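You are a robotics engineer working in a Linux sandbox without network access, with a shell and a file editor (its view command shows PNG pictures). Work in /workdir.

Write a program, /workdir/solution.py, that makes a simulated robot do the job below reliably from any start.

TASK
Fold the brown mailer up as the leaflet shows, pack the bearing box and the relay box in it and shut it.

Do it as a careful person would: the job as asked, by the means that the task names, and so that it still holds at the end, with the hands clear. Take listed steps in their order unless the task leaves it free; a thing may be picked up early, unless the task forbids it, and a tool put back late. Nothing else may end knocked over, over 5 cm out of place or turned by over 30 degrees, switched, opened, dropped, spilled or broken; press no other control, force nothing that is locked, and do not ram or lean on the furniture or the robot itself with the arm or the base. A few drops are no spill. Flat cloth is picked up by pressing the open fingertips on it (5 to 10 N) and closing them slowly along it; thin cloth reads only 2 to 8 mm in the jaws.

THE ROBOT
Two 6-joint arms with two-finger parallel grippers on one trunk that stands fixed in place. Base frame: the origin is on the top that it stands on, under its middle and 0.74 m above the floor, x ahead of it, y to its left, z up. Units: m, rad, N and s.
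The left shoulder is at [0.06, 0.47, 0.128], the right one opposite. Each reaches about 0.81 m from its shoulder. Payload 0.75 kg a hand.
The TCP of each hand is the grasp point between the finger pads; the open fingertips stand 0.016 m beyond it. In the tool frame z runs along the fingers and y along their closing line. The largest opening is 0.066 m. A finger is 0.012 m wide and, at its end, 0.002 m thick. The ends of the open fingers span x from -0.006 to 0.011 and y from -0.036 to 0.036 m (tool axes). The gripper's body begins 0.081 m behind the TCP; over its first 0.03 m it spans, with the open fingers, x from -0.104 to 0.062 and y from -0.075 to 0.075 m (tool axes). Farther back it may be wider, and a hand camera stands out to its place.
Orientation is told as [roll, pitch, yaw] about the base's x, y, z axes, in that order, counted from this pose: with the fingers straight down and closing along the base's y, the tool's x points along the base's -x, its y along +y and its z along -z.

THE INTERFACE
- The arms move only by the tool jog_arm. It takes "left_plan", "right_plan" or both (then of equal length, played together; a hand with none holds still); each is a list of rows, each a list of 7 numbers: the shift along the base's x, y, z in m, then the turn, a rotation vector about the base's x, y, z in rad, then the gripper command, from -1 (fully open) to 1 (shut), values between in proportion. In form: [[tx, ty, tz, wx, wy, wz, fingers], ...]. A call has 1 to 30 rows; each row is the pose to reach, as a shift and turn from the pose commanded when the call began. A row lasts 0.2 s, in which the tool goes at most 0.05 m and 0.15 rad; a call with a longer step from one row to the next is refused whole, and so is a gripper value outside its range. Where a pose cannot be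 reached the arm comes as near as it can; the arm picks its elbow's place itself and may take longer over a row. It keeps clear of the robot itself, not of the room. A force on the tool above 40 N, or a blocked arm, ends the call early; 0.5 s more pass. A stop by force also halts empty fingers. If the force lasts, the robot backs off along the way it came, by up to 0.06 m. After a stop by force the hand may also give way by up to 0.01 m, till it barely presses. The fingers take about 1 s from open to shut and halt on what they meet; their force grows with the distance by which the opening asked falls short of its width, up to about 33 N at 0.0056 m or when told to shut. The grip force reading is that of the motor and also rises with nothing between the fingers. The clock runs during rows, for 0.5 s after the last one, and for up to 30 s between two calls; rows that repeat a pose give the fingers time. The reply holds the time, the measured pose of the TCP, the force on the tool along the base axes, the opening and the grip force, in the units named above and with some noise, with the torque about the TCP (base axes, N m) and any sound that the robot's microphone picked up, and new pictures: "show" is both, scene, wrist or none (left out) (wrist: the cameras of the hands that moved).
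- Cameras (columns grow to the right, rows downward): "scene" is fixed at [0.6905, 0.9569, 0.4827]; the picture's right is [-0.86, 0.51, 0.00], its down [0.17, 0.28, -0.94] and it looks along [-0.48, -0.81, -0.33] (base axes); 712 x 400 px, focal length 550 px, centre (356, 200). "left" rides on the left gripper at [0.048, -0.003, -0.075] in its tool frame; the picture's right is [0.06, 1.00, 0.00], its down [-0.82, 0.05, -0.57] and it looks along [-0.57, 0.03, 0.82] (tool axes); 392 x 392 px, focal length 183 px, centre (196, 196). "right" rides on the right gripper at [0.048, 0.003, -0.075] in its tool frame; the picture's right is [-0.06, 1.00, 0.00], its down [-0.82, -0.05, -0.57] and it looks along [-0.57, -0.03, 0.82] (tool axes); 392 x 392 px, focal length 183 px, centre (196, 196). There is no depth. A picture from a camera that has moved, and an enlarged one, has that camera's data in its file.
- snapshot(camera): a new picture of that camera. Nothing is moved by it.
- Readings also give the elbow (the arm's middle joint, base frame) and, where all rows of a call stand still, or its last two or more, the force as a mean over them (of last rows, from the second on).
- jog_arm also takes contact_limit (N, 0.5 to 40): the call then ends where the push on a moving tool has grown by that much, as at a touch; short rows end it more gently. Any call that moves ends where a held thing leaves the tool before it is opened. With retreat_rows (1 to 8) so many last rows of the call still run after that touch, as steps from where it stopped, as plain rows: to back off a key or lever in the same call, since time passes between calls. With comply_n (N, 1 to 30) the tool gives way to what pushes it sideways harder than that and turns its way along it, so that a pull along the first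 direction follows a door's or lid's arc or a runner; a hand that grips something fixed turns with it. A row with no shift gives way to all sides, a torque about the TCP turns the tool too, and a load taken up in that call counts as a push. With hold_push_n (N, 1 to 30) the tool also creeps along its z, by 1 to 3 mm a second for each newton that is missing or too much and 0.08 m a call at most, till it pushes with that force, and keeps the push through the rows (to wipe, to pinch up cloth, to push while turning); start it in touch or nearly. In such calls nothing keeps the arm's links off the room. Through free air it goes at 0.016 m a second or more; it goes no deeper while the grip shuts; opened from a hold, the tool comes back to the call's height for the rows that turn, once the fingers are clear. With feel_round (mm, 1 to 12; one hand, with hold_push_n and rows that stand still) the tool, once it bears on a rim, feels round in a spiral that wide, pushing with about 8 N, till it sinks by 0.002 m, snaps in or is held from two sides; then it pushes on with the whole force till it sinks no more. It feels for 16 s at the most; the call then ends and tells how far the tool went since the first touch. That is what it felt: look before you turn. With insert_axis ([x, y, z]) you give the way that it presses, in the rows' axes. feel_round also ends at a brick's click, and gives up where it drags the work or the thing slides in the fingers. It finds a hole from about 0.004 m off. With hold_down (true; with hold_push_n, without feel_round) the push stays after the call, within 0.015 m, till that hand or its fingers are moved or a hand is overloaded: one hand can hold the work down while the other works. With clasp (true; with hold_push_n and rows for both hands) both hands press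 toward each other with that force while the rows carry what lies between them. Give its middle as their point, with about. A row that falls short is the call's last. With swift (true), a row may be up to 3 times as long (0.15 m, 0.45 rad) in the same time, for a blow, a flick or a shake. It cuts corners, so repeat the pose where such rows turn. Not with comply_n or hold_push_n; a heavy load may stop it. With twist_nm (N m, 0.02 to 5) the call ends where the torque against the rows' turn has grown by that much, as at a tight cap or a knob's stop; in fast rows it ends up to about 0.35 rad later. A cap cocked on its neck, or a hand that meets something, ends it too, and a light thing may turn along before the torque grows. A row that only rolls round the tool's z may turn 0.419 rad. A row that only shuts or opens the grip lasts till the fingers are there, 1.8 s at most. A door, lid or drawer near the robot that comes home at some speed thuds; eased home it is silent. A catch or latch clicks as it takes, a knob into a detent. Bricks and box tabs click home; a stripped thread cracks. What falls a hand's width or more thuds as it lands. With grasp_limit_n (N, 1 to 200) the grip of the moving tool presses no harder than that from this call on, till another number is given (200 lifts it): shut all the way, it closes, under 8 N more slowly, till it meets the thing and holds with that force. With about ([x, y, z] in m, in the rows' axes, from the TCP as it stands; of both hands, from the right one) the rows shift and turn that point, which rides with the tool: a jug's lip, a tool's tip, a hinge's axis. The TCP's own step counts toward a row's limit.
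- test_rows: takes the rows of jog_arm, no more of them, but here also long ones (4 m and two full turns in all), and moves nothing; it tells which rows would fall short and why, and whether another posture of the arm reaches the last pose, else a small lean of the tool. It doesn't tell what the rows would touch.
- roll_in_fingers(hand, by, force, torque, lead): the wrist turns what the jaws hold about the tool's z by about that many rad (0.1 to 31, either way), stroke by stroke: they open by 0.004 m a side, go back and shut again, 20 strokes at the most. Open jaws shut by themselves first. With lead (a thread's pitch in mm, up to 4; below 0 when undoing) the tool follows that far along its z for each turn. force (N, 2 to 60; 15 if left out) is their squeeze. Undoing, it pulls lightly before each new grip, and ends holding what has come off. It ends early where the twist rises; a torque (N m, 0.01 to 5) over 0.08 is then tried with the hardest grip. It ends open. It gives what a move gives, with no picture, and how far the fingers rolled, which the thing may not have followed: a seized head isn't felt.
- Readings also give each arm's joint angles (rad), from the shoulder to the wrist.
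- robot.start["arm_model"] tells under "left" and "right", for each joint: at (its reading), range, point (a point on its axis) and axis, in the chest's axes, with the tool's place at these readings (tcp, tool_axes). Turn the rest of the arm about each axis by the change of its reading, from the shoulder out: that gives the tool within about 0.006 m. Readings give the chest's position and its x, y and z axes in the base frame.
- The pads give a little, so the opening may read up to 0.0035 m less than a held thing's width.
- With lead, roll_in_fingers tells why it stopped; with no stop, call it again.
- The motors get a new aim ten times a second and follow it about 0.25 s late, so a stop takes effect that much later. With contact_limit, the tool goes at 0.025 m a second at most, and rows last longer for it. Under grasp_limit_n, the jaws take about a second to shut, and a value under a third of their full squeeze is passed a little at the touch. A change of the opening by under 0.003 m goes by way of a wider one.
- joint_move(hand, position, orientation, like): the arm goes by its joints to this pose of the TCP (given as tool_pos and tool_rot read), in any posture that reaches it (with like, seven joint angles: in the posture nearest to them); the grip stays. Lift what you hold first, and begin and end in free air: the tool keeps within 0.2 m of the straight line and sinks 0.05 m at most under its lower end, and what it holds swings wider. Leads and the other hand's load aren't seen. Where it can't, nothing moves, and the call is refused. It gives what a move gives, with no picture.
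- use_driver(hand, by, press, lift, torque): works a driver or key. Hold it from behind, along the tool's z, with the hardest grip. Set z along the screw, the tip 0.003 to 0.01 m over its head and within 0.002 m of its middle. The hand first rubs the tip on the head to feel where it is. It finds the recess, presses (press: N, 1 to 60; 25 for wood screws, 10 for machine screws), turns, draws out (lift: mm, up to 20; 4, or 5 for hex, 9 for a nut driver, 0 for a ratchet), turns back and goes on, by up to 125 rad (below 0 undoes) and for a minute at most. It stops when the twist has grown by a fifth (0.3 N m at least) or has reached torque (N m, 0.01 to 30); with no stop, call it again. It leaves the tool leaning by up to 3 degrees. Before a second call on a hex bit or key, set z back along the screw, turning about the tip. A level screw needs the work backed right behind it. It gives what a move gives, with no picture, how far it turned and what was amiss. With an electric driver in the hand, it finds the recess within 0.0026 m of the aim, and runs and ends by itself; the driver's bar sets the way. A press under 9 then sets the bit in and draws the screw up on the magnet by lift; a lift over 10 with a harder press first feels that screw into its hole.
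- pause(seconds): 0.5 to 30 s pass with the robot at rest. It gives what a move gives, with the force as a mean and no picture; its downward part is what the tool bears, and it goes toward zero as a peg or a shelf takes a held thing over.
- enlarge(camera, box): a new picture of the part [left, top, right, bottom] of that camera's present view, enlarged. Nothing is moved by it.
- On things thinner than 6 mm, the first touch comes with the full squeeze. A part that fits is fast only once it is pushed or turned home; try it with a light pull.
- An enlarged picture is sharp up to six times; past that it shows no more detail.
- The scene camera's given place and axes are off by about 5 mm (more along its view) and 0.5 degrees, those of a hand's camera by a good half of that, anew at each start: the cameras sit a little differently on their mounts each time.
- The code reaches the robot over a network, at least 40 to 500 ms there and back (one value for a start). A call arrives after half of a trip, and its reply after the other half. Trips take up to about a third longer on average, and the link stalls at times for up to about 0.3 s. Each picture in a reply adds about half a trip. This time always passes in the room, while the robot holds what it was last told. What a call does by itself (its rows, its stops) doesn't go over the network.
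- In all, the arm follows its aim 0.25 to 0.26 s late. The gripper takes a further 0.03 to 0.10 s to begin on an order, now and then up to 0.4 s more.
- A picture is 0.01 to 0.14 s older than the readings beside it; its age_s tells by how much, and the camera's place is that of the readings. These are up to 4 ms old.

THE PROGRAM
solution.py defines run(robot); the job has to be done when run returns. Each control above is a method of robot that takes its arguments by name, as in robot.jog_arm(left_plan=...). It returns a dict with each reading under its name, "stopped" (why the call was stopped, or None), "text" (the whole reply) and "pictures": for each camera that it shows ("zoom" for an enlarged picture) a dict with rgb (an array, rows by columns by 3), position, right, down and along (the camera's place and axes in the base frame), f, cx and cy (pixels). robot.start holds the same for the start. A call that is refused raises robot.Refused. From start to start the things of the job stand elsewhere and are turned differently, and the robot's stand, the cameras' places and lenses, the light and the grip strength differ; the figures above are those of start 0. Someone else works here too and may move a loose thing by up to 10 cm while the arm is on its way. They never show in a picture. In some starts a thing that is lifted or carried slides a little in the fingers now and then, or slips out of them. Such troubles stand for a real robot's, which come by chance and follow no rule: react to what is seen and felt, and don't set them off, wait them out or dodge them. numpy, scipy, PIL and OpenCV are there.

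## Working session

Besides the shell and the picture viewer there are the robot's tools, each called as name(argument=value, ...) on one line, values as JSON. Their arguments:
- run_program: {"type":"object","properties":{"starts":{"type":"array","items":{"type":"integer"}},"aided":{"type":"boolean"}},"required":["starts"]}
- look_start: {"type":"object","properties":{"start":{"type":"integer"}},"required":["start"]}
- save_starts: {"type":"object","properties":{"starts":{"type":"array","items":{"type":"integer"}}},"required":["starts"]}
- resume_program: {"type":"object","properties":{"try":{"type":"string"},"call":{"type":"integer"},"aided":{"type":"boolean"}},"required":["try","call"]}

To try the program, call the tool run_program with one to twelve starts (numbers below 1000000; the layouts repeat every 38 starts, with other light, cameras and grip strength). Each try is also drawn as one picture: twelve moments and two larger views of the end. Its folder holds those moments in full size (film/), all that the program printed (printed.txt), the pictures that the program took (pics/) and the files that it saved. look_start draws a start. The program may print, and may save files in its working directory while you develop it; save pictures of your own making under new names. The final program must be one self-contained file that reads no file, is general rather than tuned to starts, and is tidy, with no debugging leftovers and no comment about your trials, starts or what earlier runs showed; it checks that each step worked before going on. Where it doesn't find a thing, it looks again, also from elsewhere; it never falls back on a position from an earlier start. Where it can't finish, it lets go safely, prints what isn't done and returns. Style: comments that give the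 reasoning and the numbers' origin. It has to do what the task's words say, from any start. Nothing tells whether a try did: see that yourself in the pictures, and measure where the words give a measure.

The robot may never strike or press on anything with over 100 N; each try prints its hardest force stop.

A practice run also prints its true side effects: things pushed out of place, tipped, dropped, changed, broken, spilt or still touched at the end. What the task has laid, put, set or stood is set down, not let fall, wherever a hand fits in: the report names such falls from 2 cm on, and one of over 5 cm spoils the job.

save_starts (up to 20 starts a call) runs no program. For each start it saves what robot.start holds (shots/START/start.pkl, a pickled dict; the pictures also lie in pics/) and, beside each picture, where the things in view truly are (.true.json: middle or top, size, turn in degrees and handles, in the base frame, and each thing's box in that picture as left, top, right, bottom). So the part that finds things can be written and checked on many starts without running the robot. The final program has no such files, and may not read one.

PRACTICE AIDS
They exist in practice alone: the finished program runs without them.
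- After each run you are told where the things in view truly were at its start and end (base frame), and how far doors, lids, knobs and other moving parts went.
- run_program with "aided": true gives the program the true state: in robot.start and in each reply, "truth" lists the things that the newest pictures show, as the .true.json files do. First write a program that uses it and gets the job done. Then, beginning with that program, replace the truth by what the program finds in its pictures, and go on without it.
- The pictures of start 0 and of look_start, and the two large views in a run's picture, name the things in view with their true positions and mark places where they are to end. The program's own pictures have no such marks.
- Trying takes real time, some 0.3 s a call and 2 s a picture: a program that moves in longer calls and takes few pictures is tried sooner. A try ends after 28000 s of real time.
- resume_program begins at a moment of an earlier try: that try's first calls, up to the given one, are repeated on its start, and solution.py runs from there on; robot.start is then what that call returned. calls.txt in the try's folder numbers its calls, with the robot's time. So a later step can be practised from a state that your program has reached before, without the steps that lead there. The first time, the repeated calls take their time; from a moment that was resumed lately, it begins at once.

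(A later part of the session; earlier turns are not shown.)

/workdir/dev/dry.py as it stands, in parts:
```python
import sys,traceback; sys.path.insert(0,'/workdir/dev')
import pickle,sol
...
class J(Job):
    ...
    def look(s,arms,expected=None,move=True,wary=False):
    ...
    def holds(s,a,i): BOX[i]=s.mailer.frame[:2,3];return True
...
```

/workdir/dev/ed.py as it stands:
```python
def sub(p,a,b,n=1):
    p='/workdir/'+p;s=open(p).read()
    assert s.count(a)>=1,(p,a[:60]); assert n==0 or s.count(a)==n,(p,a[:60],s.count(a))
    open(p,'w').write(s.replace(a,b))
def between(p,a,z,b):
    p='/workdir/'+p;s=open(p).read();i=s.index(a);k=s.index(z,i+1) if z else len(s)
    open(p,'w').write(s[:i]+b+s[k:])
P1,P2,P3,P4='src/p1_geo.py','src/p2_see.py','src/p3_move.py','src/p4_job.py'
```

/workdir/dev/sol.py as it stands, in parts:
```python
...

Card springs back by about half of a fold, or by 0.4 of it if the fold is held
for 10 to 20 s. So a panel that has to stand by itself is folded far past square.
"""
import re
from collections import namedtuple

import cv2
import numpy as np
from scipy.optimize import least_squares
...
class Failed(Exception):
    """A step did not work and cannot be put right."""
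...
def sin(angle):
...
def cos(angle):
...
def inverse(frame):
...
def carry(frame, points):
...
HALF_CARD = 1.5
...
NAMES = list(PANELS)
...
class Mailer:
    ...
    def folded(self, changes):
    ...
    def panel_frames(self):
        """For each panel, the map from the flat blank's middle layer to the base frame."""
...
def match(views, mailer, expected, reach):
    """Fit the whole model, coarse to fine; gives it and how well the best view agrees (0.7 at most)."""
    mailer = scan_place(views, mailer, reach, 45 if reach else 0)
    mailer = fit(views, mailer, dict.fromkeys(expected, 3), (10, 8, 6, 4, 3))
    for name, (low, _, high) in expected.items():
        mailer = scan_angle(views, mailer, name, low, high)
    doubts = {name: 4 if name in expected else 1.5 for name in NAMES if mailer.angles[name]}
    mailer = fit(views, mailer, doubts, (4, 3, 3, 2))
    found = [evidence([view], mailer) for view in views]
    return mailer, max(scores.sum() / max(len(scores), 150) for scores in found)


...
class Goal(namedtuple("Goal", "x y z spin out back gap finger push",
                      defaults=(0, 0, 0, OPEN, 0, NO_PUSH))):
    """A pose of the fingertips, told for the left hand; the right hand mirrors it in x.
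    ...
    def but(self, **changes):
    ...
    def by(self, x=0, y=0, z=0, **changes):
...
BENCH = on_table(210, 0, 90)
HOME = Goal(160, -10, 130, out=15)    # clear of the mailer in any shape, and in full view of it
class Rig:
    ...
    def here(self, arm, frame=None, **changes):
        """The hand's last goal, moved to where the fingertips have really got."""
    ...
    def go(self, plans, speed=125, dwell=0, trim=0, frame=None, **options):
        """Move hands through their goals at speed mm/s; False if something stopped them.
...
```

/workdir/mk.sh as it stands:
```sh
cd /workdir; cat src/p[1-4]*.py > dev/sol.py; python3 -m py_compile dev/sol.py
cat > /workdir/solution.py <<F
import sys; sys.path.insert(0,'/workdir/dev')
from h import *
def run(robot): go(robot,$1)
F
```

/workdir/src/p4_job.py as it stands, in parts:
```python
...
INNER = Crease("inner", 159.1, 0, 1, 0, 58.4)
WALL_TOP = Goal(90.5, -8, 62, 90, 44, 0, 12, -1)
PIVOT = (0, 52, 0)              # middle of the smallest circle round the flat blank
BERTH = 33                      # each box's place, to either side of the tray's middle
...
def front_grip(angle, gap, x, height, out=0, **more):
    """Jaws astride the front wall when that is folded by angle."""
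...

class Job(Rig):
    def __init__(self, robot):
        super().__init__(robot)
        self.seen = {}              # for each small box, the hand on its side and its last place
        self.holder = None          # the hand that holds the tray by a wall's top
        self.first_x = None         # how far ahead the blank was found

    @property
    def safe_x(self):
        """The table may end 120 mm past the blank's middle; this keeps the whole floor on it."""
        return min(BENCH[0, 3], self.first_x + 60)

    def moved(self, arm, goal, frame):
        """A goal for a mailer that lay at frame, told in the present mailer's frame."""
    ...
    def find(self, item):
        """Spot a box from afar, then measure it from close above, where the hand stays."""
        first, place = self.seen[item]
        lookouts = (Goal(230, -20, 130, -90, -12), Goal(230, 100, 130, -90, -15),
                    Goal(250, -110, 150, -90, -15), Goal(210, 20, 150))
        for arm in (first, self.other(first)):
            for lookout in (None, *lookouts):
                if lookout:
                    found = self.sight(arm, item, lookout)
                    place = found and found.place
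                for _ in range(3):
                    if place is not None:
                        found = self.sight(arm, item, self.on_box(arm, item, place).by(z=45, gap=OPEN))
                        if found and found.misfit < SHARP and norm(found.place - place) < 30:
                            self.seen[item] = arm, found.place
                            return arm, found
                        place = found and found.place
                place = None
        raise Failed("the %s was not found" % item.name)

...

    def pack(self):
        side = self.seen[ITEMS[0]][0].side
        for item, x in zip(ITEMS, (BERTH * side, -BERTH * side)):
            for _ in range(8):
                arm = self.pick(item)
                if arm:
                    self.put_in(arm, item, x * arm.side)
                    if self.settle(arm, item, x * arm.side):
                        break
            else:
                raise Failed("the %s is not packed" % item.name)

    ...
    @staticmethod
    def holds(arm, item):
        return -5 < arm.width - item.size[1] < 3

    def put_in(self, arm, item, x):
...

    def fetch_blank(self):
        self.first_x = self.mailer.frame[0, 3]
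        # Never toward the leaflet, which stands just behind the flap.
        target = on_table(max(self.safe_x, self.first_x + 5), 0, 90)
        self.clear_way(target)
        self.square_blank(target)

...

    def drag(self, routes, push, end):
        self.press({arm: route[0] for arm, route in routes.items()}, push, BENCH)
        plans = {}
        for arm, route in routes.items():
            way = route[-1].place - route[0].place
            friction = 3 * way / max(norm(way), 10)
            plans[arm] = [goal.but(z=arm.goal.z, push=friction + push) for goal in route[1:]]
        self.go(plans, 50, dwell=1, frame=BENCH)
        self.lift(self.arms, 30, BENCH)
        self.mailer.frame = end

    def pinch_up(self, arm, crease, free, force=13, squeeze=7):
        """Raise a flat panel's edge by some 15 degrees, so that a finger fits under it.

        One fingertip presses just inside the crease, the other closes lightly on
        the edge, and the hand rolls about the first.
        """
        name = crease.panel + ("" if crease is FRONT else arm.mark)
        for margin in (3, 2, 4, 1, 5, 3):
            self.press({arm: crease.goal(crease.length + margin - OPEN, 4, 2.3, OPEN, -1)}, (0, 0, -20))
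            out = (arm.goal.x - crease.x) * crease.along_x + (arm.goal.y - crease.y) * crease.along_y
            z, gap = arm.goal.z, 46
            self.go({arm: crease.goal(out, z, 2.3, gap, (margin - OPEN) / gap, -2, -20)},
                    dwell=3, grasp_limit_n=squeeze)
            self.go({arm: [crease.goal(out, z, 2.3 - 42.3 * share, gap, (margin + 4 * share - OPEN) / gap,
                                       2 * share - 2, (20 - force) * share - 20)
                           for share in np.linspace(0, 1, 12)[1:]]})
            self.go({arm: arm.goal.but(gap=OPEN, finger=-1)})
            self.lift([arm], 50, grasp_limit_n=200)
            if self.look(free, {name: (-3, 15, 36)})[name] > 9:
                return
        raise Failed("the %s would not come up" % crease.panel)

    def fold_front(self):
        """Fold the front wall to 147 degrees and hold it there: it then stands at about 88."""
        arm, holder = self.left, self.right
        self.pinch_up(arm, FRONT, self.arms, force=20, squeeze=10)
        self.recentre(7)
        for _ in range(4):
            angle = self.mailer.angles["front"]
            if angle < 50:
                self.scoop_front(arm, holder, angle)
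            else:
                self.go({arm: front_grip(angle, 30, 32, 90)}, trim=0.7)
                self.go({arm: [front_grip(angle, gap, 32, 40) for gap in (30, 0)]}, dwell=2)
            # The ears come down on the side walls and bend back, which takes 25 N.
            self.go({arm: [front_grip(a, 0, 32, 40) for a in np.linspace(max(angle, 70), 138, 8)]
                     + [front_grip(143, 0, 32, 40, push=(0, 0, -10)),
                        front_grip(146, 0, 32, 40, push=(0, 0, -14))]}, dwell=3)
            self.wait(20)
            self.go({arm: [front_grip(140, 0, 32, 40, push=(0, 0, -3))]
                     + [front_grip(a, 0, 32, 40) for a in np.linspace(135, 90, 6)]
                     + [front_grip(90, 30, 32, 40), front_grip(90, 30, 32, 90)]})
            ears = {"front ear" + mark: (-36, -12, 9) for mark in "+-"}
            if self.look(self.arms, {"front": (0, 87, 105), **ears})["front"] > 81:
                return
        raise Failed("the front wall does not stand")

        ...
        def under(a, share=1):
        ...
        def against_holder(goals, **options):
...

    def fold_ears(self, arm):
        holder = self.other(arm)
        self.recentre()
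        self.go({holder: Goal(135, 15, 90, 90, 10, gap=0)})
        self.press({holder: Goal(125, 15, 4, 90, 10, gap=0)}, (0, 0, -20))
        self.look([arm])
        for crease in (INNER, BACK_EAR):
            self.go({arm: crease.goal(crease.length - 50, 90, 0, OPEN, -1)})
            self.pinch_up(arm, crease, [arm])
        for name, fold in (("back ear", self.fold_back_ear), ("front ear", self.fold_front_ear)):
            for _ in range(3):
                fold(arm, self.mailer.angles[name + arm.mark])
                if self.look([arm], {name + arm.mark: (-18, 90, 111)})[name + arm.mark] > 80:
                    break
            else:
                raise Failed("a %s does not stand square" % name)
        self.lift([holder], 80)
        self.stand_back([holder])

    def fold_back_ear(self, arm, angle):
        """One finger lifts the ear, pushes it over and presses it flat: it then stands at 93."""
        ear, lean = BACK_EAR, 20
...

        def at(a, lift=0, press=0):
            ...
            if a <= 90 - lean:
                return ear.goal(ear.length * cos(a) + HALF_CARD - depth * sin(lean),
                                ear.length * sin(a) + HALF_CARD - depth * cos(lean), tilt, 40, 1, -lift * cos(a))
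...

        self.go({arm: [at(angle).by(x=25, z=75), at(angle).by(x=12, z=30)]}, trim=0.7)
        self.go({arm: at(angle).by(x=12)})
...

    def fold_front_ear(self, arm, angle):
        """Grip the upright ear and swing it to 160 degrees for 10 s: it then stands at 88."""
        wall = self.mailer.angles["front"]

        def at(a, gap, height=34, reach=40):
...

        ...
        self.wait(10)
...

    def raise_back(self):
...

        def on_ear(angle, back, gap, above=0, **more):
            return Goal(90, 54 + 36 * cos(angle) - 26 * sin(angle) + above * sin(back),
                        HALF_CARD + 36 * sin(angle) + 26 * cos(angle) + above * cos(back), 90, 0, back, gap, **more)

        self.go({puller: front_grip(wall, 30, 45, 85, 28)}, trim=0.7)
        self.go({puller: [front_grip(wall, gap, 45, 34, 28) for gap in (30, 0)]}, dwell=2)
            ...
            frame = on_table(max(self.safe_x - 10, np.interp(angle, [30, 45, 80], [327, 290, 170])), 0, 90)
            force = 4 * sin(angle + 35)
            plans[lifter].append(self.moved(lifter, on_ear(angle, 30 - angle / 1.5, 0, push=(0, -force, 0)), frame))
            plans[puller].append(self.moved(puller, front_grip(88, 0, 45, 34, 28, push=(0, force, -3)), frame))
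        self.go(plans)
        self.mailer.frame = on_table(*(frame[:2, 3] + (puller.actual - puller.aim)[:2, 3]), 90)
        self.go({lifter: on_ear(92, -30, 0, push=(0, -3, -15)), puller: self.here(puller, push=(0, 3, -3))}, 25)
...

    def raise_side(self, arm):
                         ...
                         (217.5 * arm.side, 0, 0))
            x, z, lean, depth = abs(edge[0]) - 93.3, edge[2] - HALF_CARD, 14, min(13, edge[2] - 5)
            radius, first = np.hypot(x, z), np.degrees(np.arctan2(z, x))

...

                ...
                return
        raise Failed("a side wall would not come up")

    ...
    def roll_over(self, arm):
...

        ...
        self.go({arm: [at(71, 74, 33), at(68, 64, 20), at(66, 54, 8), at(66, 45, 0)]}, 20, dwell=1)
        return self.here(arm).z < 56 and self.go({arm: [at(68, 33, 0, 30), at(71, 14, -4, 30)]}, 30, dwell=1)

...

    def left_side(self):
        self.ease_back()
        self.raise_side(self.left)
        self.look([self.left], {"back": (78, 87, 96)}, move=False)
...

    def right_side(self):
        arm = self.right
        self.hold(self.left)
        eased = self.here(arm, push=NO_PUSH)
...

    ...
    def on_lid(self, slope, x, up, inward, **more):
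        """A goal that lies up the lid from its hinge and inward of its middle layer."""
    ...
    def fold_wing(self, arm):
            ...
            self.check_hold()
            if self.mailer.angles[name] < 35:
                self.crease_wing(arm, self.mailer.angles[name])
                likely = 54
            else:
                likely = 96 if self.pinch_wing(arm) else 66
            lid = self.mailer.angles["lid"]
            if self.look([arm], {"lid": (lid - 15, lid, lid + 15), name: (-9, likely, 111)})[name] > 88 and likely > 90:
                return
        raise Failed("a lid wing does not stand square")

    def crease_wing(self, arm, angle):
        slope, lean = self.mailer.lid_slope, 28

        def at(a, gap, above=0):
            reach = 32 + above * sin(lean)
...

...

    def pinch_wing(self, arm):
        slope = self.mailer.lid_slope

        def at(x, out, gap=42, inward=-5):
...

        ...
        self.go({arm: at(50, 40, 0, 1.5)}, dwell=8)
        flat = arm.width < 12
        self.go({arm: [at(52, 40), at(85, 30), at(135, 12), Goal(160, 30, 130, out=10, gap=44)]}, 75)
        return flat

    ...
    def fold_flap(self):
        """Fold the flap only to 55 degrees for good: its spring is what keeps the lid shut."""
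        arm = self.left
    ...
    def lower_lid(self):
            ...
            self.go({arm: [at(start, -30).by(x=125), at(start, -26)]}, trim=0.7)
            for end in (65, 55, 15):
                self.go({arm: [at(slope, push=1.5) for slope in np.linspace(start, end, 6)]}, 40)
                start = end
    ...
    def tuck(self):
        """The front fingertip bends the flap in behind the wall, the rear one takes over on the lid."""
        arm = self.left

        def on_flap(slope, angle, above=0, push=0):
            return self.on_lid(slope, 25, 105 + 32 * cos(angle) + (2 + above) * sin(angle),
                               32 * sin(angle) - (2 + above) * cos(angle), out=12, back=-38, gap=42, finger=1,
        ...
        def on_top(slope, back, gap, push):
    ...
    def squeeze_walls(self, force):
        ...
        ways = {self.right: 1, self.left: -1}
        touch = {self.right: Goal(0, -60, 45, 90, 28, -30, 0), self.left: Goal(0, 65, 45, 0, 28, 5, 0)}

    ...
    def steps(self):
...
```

```bash
cd /workdir; python3 dev/pst.py 075; python3 dev/scan.py 075 | cut -c1-170 | head -30; for r in runs/075_start*; do echo $r $(sed -n '/== 6/,$p' $r/log.txt | grep dM | sed 's/^\([0-9]*\) \([a-z_]*\).*dM\(([^)]*)\).*/\2\3/' | awk -F'[( )]' '{ if ($2*$2+$3*$3>8 || $4*$4>3) print }' | tr '\n' ' '); grep -h '!!\|posture' $r/out.txt | cut -c1-200; done
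```

```text
('075', 'drag') e-2:20(1) e-1:17(18) e0:17(11) e1:16(6)
('075', 'pinch_up') e-2:27(4) e-1:25(11) e0:24(12) e1:27(5)
('075', 'scoop_front') e-1:22(3) e0:22(3)
('075', 'fold_ears') e-1:26(7) e0:23(4) e1:23(1)
('075', 'seat_tabs') e0:26(9) e1:26(2) e2:23(1)
('075', 'hold') e-2:21(1) e-1:21(10) e0:21(4) e1:22(3)
('075', 'slide') e-3:19(1) e-2:17(6) e-1:20(9) e0:20(4)
075_start76 looks 22553642271112 | moved beari@28 [59. 20.]; moved beari@30 [19.  7.]
075_start77 looks 32553542271112 | look@432 s13 q0.50 e(-1.0 3.2 0.3)
075_start82 looks 33553642271112 | look@228 s6 q0.49 e(5.4 -1.5 0.5); look@282 s7 q0.50 e(-0.0 -3.5 -0.4); miss@358
075_start84 looks 32553542271112 | 
075_start85 looks 33553642271112 | 
075_start94 looks 34553542271112 | 
runs/075_start76 roll_side(-4 -5 -3) square_tray(-5 16 -1) pack(-3 0 0) tuck(0 -3 -3) press_shut(-9 2 -7)
runs/075_start77 roll_side(-4 -5 -3) roll_side(3 2 2) square_tray(-5 16 -2) tuck(1 -4 -4) press_shut(-6 2 -6)
runs/075_start82 left_side(-1 -2 -2) roll_side(-5 -5 -4) square_tray(-2 23 3) tuck(-0 -4 -4) press_shut(-6 1 -4)
runs/075_start84 left_side(-1 -4 -2) roll_side(-7 -5 -4) let_go(4 0 -0) square_tray(-6 24 2) tuck(-1 -4 -4) press_shut(-6 1 -5)
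runs/075_start85 left_side(-1 -4 -2) roll_side(-7 -7 -5) roll_side(3 1 1) square_tray(-4 23 4) tuck(-0 -5 -3) press_shut(-7 3 -7)
runs/075_start94 left_side(-1 -3 -2) roll_side(-4 -4 -3) square_tray(-2 23 2) tuck(-1 -4 -2) press_shut(-7 1 -7)
```

View /workdir/runs/075_start76/film.png

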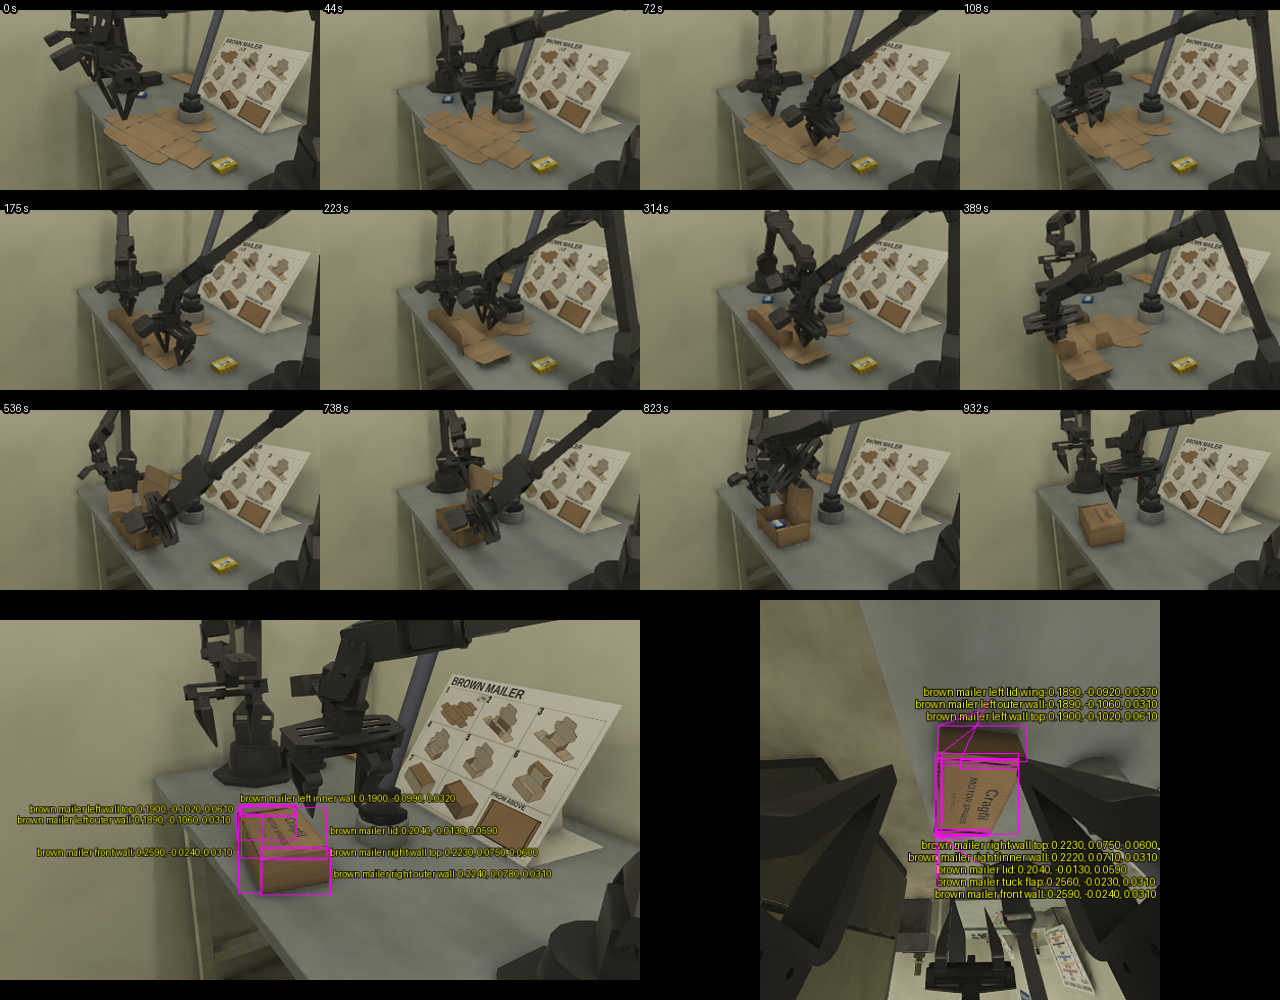

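```bash
cd /workdir && cp dev/sol.py dev/sol_075.py && awk 'length>110 {print FILENAME":"FNR": "$0}' src/p*.py; sed -n '/== 14/,$p' runs/075_start76/log.txt | cut -c1-190; python3 -m pyflakes dev/sol.py 2>&1 | head
```

```text
src/p2_see.py:240:         return mailer.folded({name: np.interp(share, (-1, 0, 1), angles) for name, angles in expected.items()})
src/p4_job.py:32:     return Goal(x, -54 - height * cos(angle), HALF_CARD + height * sin(angle), 0, out, angle - 90, gap, **more)
src/p4_job.py:229:                 routes[arm] = [Goal(*carry(inverse(BENCH) @ frame, spot)[:2] * (arm.side, 1), 4, 90, 10, gap=0)
src/p4_job.py:318:         against_holder([first.by(y=-6), first, under(angle, 0.5)] + [under(a) for a in np.linspace(angle, 60, 7)]
src/p4_job.py:353:                                 ear.length * sin(a) + HALF_CARD - depth * cos(lean), tilt, 40, 1, -lift * cos(a))
src/p4_job.py:355:             return ear.goal(reach * cos(a) + HALF_CARD * sin(a), HALF_CARD + reach * sin(a) - HALF_CARD * cos(a),
src/p4_job.py:390:                         HALF_CARD + 36 * sin(angle) + 26 * cos(angle) + above * cos(back), 90, 0, back, gap, **more)
src/p4_job.py:395:         self.go({puller: self.moved(puller, puller.goal.by(z=1), far), lifter: self.moved(lifter, HOME.but(y=50), far)},
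src/p4_job.py:407:             plans[lifter].append(self.moved(lifter, on_ear(angle, 30 - angle / 1.5, 0, push=(0, -force, 0)), frame))
src/p4_job.py:408:             plans[puller].append(self.moved(puller, front_grip(88, 0, 45, 34, 28, push=(0, force, -3)), frame))
src/p4_job.py:411:         self.go({lifter: on_ear(92, -30, 0, push=(0, -3, -15)), puller: self.here(puller, push=(0, 3, -3))}, 25)
src/p4_job.py:420:             edge = carry(inverse(self.mailer.frame) @ self.mailer.panel_frames()[NAMES.index("inner" + arm.mark)],
src/p4_job.py:432:             self.go({arm: [at(angle, min(7, (angle - first) / 2.5), 2) for angle in np.linspace(first, 105, 11)]},
src/p4_job.py:435:             if self.look([arm], {"outer" + arm.mark: (0, 51, 72), "inner" + arm.mark: (0, 21, 51)})["outer" + arm.mark] > 35:
src/p4_job.py:492:             self.go({arm: [Goal(71, 10, 13, 90, lean, -15, 26 - lean, -1), Goal(84, 10, 18, 90, 0, -15, 13, -1)]},
src/p4_job.py:595:             if self.look([arm], {"lid": (lid - 15, lid, lid + 15), name: (-9, likely, 111)})[name] > 88 and likely > 90:
src/p4_job.py:660:             return self.on_lid(slope, 25, 93, inward, out=15, back=np.interp(slope, [40, 100], [0, 12]), gap=0,
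src/p4_job.py:704:                 self.go({arm: [on_top(18, 0, 60, 2), on_top(10, 8, 40, 3), on_top(0, 8, 40, 8)]}, 20, dwell=15)
== 14 press the mailer shut
425 look:818/stand_back:813 +[166   1 128] e[ 1  1 -2] F[-4 -3 -5] w66 -[155 -19 130] e[0 0 0] F[5 1 0] w66 | 
look 428 q0.50 0s M(211 -6 87)  err(-0.1 -0.7 -0.5) inner+:92/88
429 press_shut:1606/squeeze_walls:1623 +[ -2  82 103] e[-2 -1  3] F[12  2 -1] w0 -[  0 -77 103] e[0 1 3] F[10  9 -1] w0 | 
430 press_shut:1606/squeeze_walls:1624 +[-3 84 46] e[-3  1  1] F[-2  0  6] w0 -[  0 -78  45] e[0 0 0] F[-1 -2  4] w0 | 
431 press_shut:1606/squeeze_walls:1625 +[-1 65 46] e[-1  0  1] F[ 8 18  0] w0 -[  5 -59  42] e[ 5  1 -3] F[ -4 -19  -4] w0 | front=91 back=89 lid=93 flap=87 dM(-9 2 -7) t0
432 press_shut:1606/squeeze_walls:1626 +[ 1 84 42] e[ 1 -1 -3] F[-13  -4  -3] w0 -[  0 -80  45] e[0 0 0] F[9 9 1] w0 | 
433 press_shut:1606/squeeze_walls:1627 +[ 1 85 96] e[ 1  0 -4] F[-1 -1 -8] w0 -[ -1 -81  95] e[-1 -1 -5] F[-1 -2 -7] w0 | 
434 look:818/stand_back:813 +[169   2 126] e[ 3  0 -4] F[-10  -7  -1] w66 -[153 -18 128] e[ 0  0 -2] F[-10  -5   1] w66 | 
look 437 q0.51 1s M(209 -14 79) front=93 back=89 lid=93 err(-0.1 -0.5 0.3) inner+:92/88 flap:83/87
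438 wait:692 | 
439 withdraw:1633 +[176  23 126] e[0 0 0] F[-9 -8  2] w66 -[142 -37 126] e[ 0  0 -1] F[-9 -4  1] w66 | 
440 withdraw:1635 +[194  25 168] e[ 1 -1 -2] F[ 0 -1 -8] w66 -[160 -42 169] e[-1  0 -1] F[-1  0 -6] w66 | 
python3.13: No module named pyflakes
```

```bash
cd /workdir && cat > /tmp/e.py <<'E'
import sys; sys.path.insert(0,'/workdir/dev')
from ed import *
sub(P1,'''Card springs back by about half of a fold, or by 0.4 of it if the fold is held
for 10 to 20 s. So a panel that has to stand by itself is folded far past square.
''','''Card springs back by about half of a fold, or by 0.4 of it if the fold is held
for 10 to 20 s. So a panel that has to stand by itself is folded far past square.

A jointed model of the mailer is fitted to the pictures before and after every
step. All fingertip goals are told in that model's frame and follow from its
measures: side walls at x = 85 to 95, front and back wall at y = -54 and 54,
all about 60 high, and a lid 105 long.
''')
sub(P2,'''        return mailer.folded({name: np.interp(share, (-1, 0, 1), angles) for name, angles in expected.items()})
''','''        return mailer.folded({name: np.interp(share, (-1, 0, 1), span) for name, span in expected.items()})
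''')
sub(P2,'''    """Fit the whole model, coarse to fine; gives it and how well the best view agrees (0.7 at most)."""''',
'''    """Fit the whole model, coarse to fine; gives it and how well the best view agrees.

    With every edge found the agreement is 0.7; with three in four it is 0.45.
    """''')
sub(P4,'''WALL_TOP = Goal(90.5, -8, 62, 90, 44, 0, 12, -1)
''','''WALL_TOP = Goal(90.5, -8, 62, 90, 44, 0, 12, -1)    # one fingertip on a side wall, one outside it
''')
sub(P4,'''    return Goal(x, -54 - height * cos(angle), HALF_CARD + height * sin(angle), 0, out, angle - 90, gap, **more)''',
'''    y, z = -54 - height * cos(angle), HALF_CARD + height * sin(angle)
    return Goal(x, y, z, 0, out, angle - 90, gap, **more)''')
sub(P4,'''    def pack(self):
''','''    def pack(self):
        """Put each box in the nearer free half; one that is missed or lost is sought anew."""
''')
sub(P4,'''    def holds(arm, item):
''','''    def holds(arm, item):
        """The pads give, so the opening reads up to 3.5 mm less than the box's width."""
''')
sub(P4,'''    def fetch_blank(self):
''','''    def fetch_blank(self):
        """Lay the blank straight between the arms, where each hand reaches its own side."""
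''')
sub(P4,'''                routes[arm] = [Goal(*carry(inverse(BENCH) @ frame, spot)[:2] * (arm.side, 1), 4, 90, 10, gap=0)
                               for frame in frames]''','''                places = [carry(inverse(BENCH) @ frame, spot) for frame in frames]
                routes[arm] = [Goal(x * arm.side, y, 4, 90, 10, gap=0) for x, y, _ in places]''')
sub(P4,'''    def drag(self, routes, push, end):
''','''    def drag(self, routes, push, end):
        """Press on the card and move it; sliding it over the table takes about 3 N a hand."""
''')
sub(P4,'''        the edge, and the hand rolls about the first.
''','''        the edge, and the hand rolls about the first. margin is the second one's
        distance from the edge, varied from try to try by the calibration's error.
''')
sub(P4,'''"""Fold the front wall to 147 degrees and hold it there: it then stands at about 88."""''',
'''"""Fold the front wall to nearly 150 degrees and hold it there: 0.6 of that stays."""''')
sub(P4,'''            # The ears come down on the side walls and bend back, which takes 25 N.''','''            # Past 138 degrees the ears rest on the side flaps, and the wall has to be pushed on.''')
sub(P4,'''        against_holder([first.by(y=-6), first, under(angle, 0.5)] + [under(a) for a in np.linspace(angle, 60, 7)]
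''','''        against_holder([first.by(y=-6), first, under(angle, 0.5)]
                       + [under(a) for a in np.linspace(angle, 60, 7)]
''')
sub(P4,'''    def fold_ears(self, arm):
''','''    def fold_ears(self, arm):
        """Fold one side's ears while the other hand pins the blank down.

        The side flap's edge is pinched up now too, as no wall stands in the hand's way yet.
        """
''')
sub(P4,'''"""One finger lifts the ear, pushes it over and presses it flat: it then stands at 93."""''','''"""One finger lifts the ear, pushes it over and presses it flat; it springs back to upright."""''')
between(P4,'''                return ear.goal(ear.length * cos(a) + HALF''','''        self.go({arm: [at(angle).by(x=25''','''                # The ear's edge rides on the finger, whose tip is depth beyond it.
                out = ear.length * cos(a) + HALF_CARD - depth * sin(lean)
                z = ear.length * sin(a) + HALF_CARD - depth * cos(lean)
                return ear.goal(out, z, tilt, 40, 1, -lift * cos(a))
            reach = ear.length - max(depth, 12)
            out, z = reach * cos(a) + HALF_CARD * sin(a), HALF_CARD + reach * sin(a) - HALF_CARD * cos(a)
            return ear.goal(out, z, tilt, 40, 1, -press * sin(a), press * cos(a))

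''')
sub(P4,'''"""Grip the upright ear and swing it to 160 degrees for 10 s: it then stands at 88."""''','''"""Grip the upright ear and hold it at 160 degrees for 10 s; it springs back to square."""''')
between(P4,'''            return Goal(90, 54 + 36 * cos(angle)''','''        self.go({puller: front_grip(wall, 30, 45''','''            y = 54 + 36 * cos(angle) - 26 * sin(angle) + above * sin(back)
            z = HALF_CARD + 36 * sin(angle) + 26 * cos(angle) + above * cos(back)
            return Goal(90, y, z, 90, 0, back, gap, **more)

''')
sub(P4,'''        self.go({puller: self.moved(puller, puller.goal.by(z=1), far), lifter: self.moved(lifter, HOME.but(y=50), far)},
                50, dwell=1)''','''        self.go({puller: self.moved(puller, puller.goal.by(z=1), far),
                 lifter: self.moved(lifter, HOME.but(y=50), far)}, 50, dwell=1)''')
between(P4,'''            force = 4 * sin(angle + 35)''','''        self.go(plans)
        self.mailer.frame = on_table''','''            force = 4 * sin(angle + 35)     # the crease's 140 N mm on the ear's lever, met by the other hand
            goals = {lifter: on_ear(angle, 30 - angle / 1.5, 0, push=(0, -force, 0)),
                     puller: front_grip(88, 0, 45, 34, 28, push=(0, force, -3))}
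            for arm, goal in goals.items():
                plans[arm].append(self.moved(arm, goal, frame))
''')
sub(P4,'''        self.go({lifter: on_ear(92, -30, 0, push=(0, -3, -15)), puller: self.here(puller, push=(0, 3, -3))}, 25)''',
'''        self.go({lifter: on_ear(92, -30, 0, push=(0, -3, -15)),
                 puller: self.here(puller, push=(0, 3, -3))}, 25)''')
between(P4,'''        for _ in range(3):
            edge = carry(''','''            x, z, lean, depth = abs(edge''','''        outer, inner = "outer" + arm.mark, "inner" + arm.mark
        for _ in range(3):
            panel = inverse(self.mailer.frame) @ self.mailer.panel_frames()[NAMES.index(inner)]
            edge = carry(panel, (217.5 * arm.side, 0, 0))
''')
between(P4,'''            self.go({arm: [at(angle, min(7, (angle - first)''','''        raise Failed("a side wall would not''','''            # The flap's two creases give under the push, which shortens it by 7 mm.
            arc = [at(angle, min(7, (angle - first) / 2.5), 2) for angle in np.linspace(first, 105, 11)]
            self.go({arm: arc}, 40, dwell=15)
            self.go({arm: [at(angle, 5) for angle in (95, 85, 75, 65)] + [at(60, -30)]})
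            if self.look([arm], {outer: (0, 51, 72), inner: (0, 21, 51)})[outer] > 35:
                return
''')
sub(P4,'''            self.go({arm: [Goal(71, 10, 13, 90, lean, -15, 26 - lean, -1), Goal(84, 10, 18, 90, 0, -15, 13, -1)]},
                    15, dwell=2)''','''            self.go({arm: [Goal(71, 10, 13, 90, lean, -15, 26 - lean, -1),
                           Goal(84, 10, 18, 90, 0, -15, 13, -1)]}, 15, dwell=2)''')
sub(P4,'''        return self.here(arm).z < 56 and self.go(''','''        # A finger that is still at the walls' height has jammed the inner wall on an ear.
        return self.here(arm).z < 56 and self.go(''')
sub(P4,'''    def left_side(self):
''','''    def left_side(self):
        """The right hand still clamps the back ear, which holds both the back wall and the tray."""
''')
sub(P4,'''    def right_side(self):
''','''    def right_side(self):
        """The finished left wall now keeps the back wall up, and the left hand holds the tray by it."""
''')
between(P4,'''            if self.mailer.angles[name] < 35:''','''        slope, lean = self.mailer.lid_slope, 28''','''            if self.mailer.angles[name] < 35:
                self.crease_wing(arm, self.mailer.angles[name])
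                likely = 54
            else:
                likely = 96 if self.pinch_wing(arm) else 66
            lid = self.mailer.angles["lid"]
            angles = self.look([arm], {"lid": (lid - 15, lid, lid + 15), name: (-9, likely, 111)})
            if angles[name] > 88 and likely > 90:
                return
        raise Failed("a lid wing does not stand square")

    def crease_wing(self, arm, angle):
        """Swing the wing to 100 degrees; at the 50 that stay, the jaws span wing and lid."""
''')
sub(P4,'''    def pinch_wing(self, arm):
''','''    def pinch_wing(self, arm):
        """One finger sweeps the wing over while the other passes behind the lid; True if pinched flat."""
''')
sub(P4,'''        flat = arm.width < 12
''','''        flat = arm.width < 12       # two layers of card and the wedge between them
''')
sub(P4,'''"""Fold the flap only to 55 degrees for good: its spring is what keeps the lid shut."""''','''"""Leave the flap at only about 50 degrees: its spring is what keeps the lid shut."""''')
sub(P4,'''            return self.on_lid(slope, 25, 93, inward, out=15, back=np.interp(slope, [40, 100], [0, 12]), gap=0,
                               push=(0,''','''            return self.on_lid(slope, 25, 93, inward, out=15, back=np.interp(slope, [40, 100], [0, 12]),
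                               gap=0, push=(0,''')
sub(P4,'''            for end in (65, 55, 15):
''','''            for end in (65, 55, 15):    # the wings' edges pass the walls' tops between 65 and 55 degrees
''')
sub(P4,'''        """The front fingertip bends the flap in behind the wall, the rear one takes over on the lid."""''',
'''        """The front fingertip bends the flap in behind the wall, the rear one takes over on the lid.

        The flap's edge passes the front wall when the lid is 30 degrees open, and
        has to be bent to over 100 degrees by then.
        """''')
sub(P4,'''                self.go({arm: [on_top(18, 0, 60, 2), on_top(10, 8, 40, 3), on_top(0, 8, 40, 8)]}, 20, dwell=15)''',
'''                self.go({arm: [on_top(18, 0, 60, 2), on_top(10, 8, 40, 3), on_top(0, 8, 40, 8)]},
                        20, dwell=15)''')
sub(P4,'''        touch = {self.right: Goal(0, -60, 45, 90, 28, -30, 0), self.left: Goal(0, 65, 45, 0, 28, 5, 0)}''',
'''        # The leaning fingers touch about 6 mm outward of their tips.
        touch = {self.right: Goal(-6, -60, 45, 90, 28, -30, 0), self.left: Goal(-6, 65, 45, 0, 28, 5, 0)}''')
sub(P4,'''class Job(Rig):
''','''class Job(Rig):
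    """The steps. Each checks its result in new pictures and tries again a few times."""

''')
E
python3 /tmp/e.py && sh mk.sh 'cheat=False' && awk 'length>110 {print FILENAME":"FNR": "$0}' src/p*.py; python3 dev/dry.py 200
```

```text
t 918 {'-find:972/sight:961': (11, 0, -110), '+find:972/sight:961': (11, 0, -110), '+find:976/sight:961': (10, 0, -117), '-find:976/sight:961': (9, 0, -117), '-fold_wing:1502/crease_wing:1522': (22, 0, -111), '+fold_wing:1502/crease_wing:1522': (22, 0, -110), '+fold_flap:1560': (15, 0, -121), '+lower_lid:1581': (4, 0, -112)}
```

```bash
cd /workdir && grep -l "put_in.*!!" runs/*/log.txt; grep -h "put_in" runs/07[2-5]_start*/log.txt | wc -l; sed -n '/== 9/,/== 10/p' runs/075_start82/log.txt | cut -c1-150 | grep -v "sight\|press\|lift" | head -50
```

```text
runs/064_start12/log.txt
190
== 9 pack the boxes
item 326 beari m0.8 [ 147.1 -269.5] 142 err [ 0.2 -1.5] 1 [0.145, -0.265, 0.008] 
331 shift:983/slide:978 -[240  16  16] e[ 0 -2 -2] F[-11  -5  -2] w0 | 
item 335 beari m0.5 [ 175.3 -253.9] 52 err [ 0.4 -0.9] 1 [0.173, -0.25, 0.008] 
item 337 beari m0.4 [ 175.2 -253.8] -38 err [ 0.4 -0.8] 1 [0.173, -0.25, 0.008] 
338 pack:1015/pick:1043 -[254  34   4] e[-1  1  1] F[-1  0  7] w47 | 
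339 pack:1017/put_in:1056 -[158  -3  19] e[-2  2  2] F[10  5 -1] w47 | 
340 pack:1017/put_in:1059 -[35  0 29] e[2 0 4] F[-2 -1  5] w47 | 
341 pack:1017/put_in:1061 -[31 -1  9] e[-2 -1  4] F[-4 -2 13] w47 | 
342 pack:1017/put_in:1063 -[29 -1  9] e[-1  0  1] F[11  5  0] w58 | 
343 pack:1017/put_in:1064 -[30 -8 90] e[-1 -2 -5] F[ 0  0 -8] w58 | 
344 pack:1018/settle:1073 -[30 -9 91] e[-3 -3 -4] F[-20  -5   1] w66 | 
look 346 q0.43 0s M(205 1 91)  err(-0.4 -1.8 0.1) inner+:92/86
item 346 beari m0.8 [205.9 -30.1] 1 err [ 2. -1.] -0 [0.202, -0.026, 0.011] 
347 pack:1018/settle:1081 -[159 -29 126] e[-1  1 -4] F[-11  -5   0] w66 | 
348 settle:1082/stand_back:813 -[159 -13 128] e[-2  0 -2] F[-9 -5  1] w66 | 
item 350 relay m0.6 [ 14.5 251.2] 19 err [-2.4 -0.7] -0 [0.015, 0.255, 0.009] 
354 shift:983/slide:978 +[242   7  17] e[ 3 -3 -2] F[8 4 2] w0 | 
item 358 relay None None [-0.046, 0.201, 0.009] 
item 360 relay m4.2 [-44.7 196.6] 29 err [-0.6 -1.4] -1 [-0.046, 0.201, 0.009] 
item 362 relay m0.6 [-45.6 196.9] 31 err [-1.5 -1. ] 1 [-0.046, 0.201, 0.009] 
366 shift:983/slide:978 +[248 246  19] e[5 0 0] F[-10   4   1] w0 | 
367 shift:983/slide:978 +[237  10  18] e[-3  1 -1] F[7 7 8] w0 | 
item 371 relay m0.6 [190.7 236.6] 31 err [-1.1  1.6] 0 [0.19, 0.238, 0.009] 
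item 373 relay m0.4 [190.6 236.8] 31 err [-1.3  1.8] 0 [0.19, 0.238, 0.009] 
374 pack:1015/pick:1043 +[237  10   3] e[0 1 0] F[0 0 2] w35 | 
375 pack:1017/put_in:1056 +[161  -5  18] e[1 0 1] F[ 9  4 -1] w35 | 
376 pack:1017/put_in:1059 +[31 -3 28] e[-2 -3  3] F[-2 -1  5] w35 | 
377 pack:1017/put_in:1061 +[32  2  7] e[-1  2  2] F[-3 -1  8] w35 | front=87
378 pack:1017/put_in:1063 +[32  2  8] e[0 0 1] F[10  2 -2] w45 | 
379 pack:1017/put_in:1064 +[33 -6 89] e[ 1  0 -6] F[-1  0 -8] w45 | 
380 pack:1018/settle:1073 +[33 -6 91] e[ 0  0 -4] F[-13  -4  -1] w66 | 
look 382 q0.48 0s M(204 2 91)  err(1.3 -0.9 0.0) inner+:92/86
item 382 relay m0.6 [202.6  31.5] 182 err [-0.3  0.5] 1 [0.201, 0.034, 0.012] 
383 pack:1018/settle:1081 +[159 -30 124] e[-1  0 -6] F[-11  -6  -1] w66 | 
384 settle:1082/stand_back:813 +[157 -19 126] e[-1  1 -4] F[-11  -5   2] w66 | 
385 wait:692 | 
== 10 fold the wings
```

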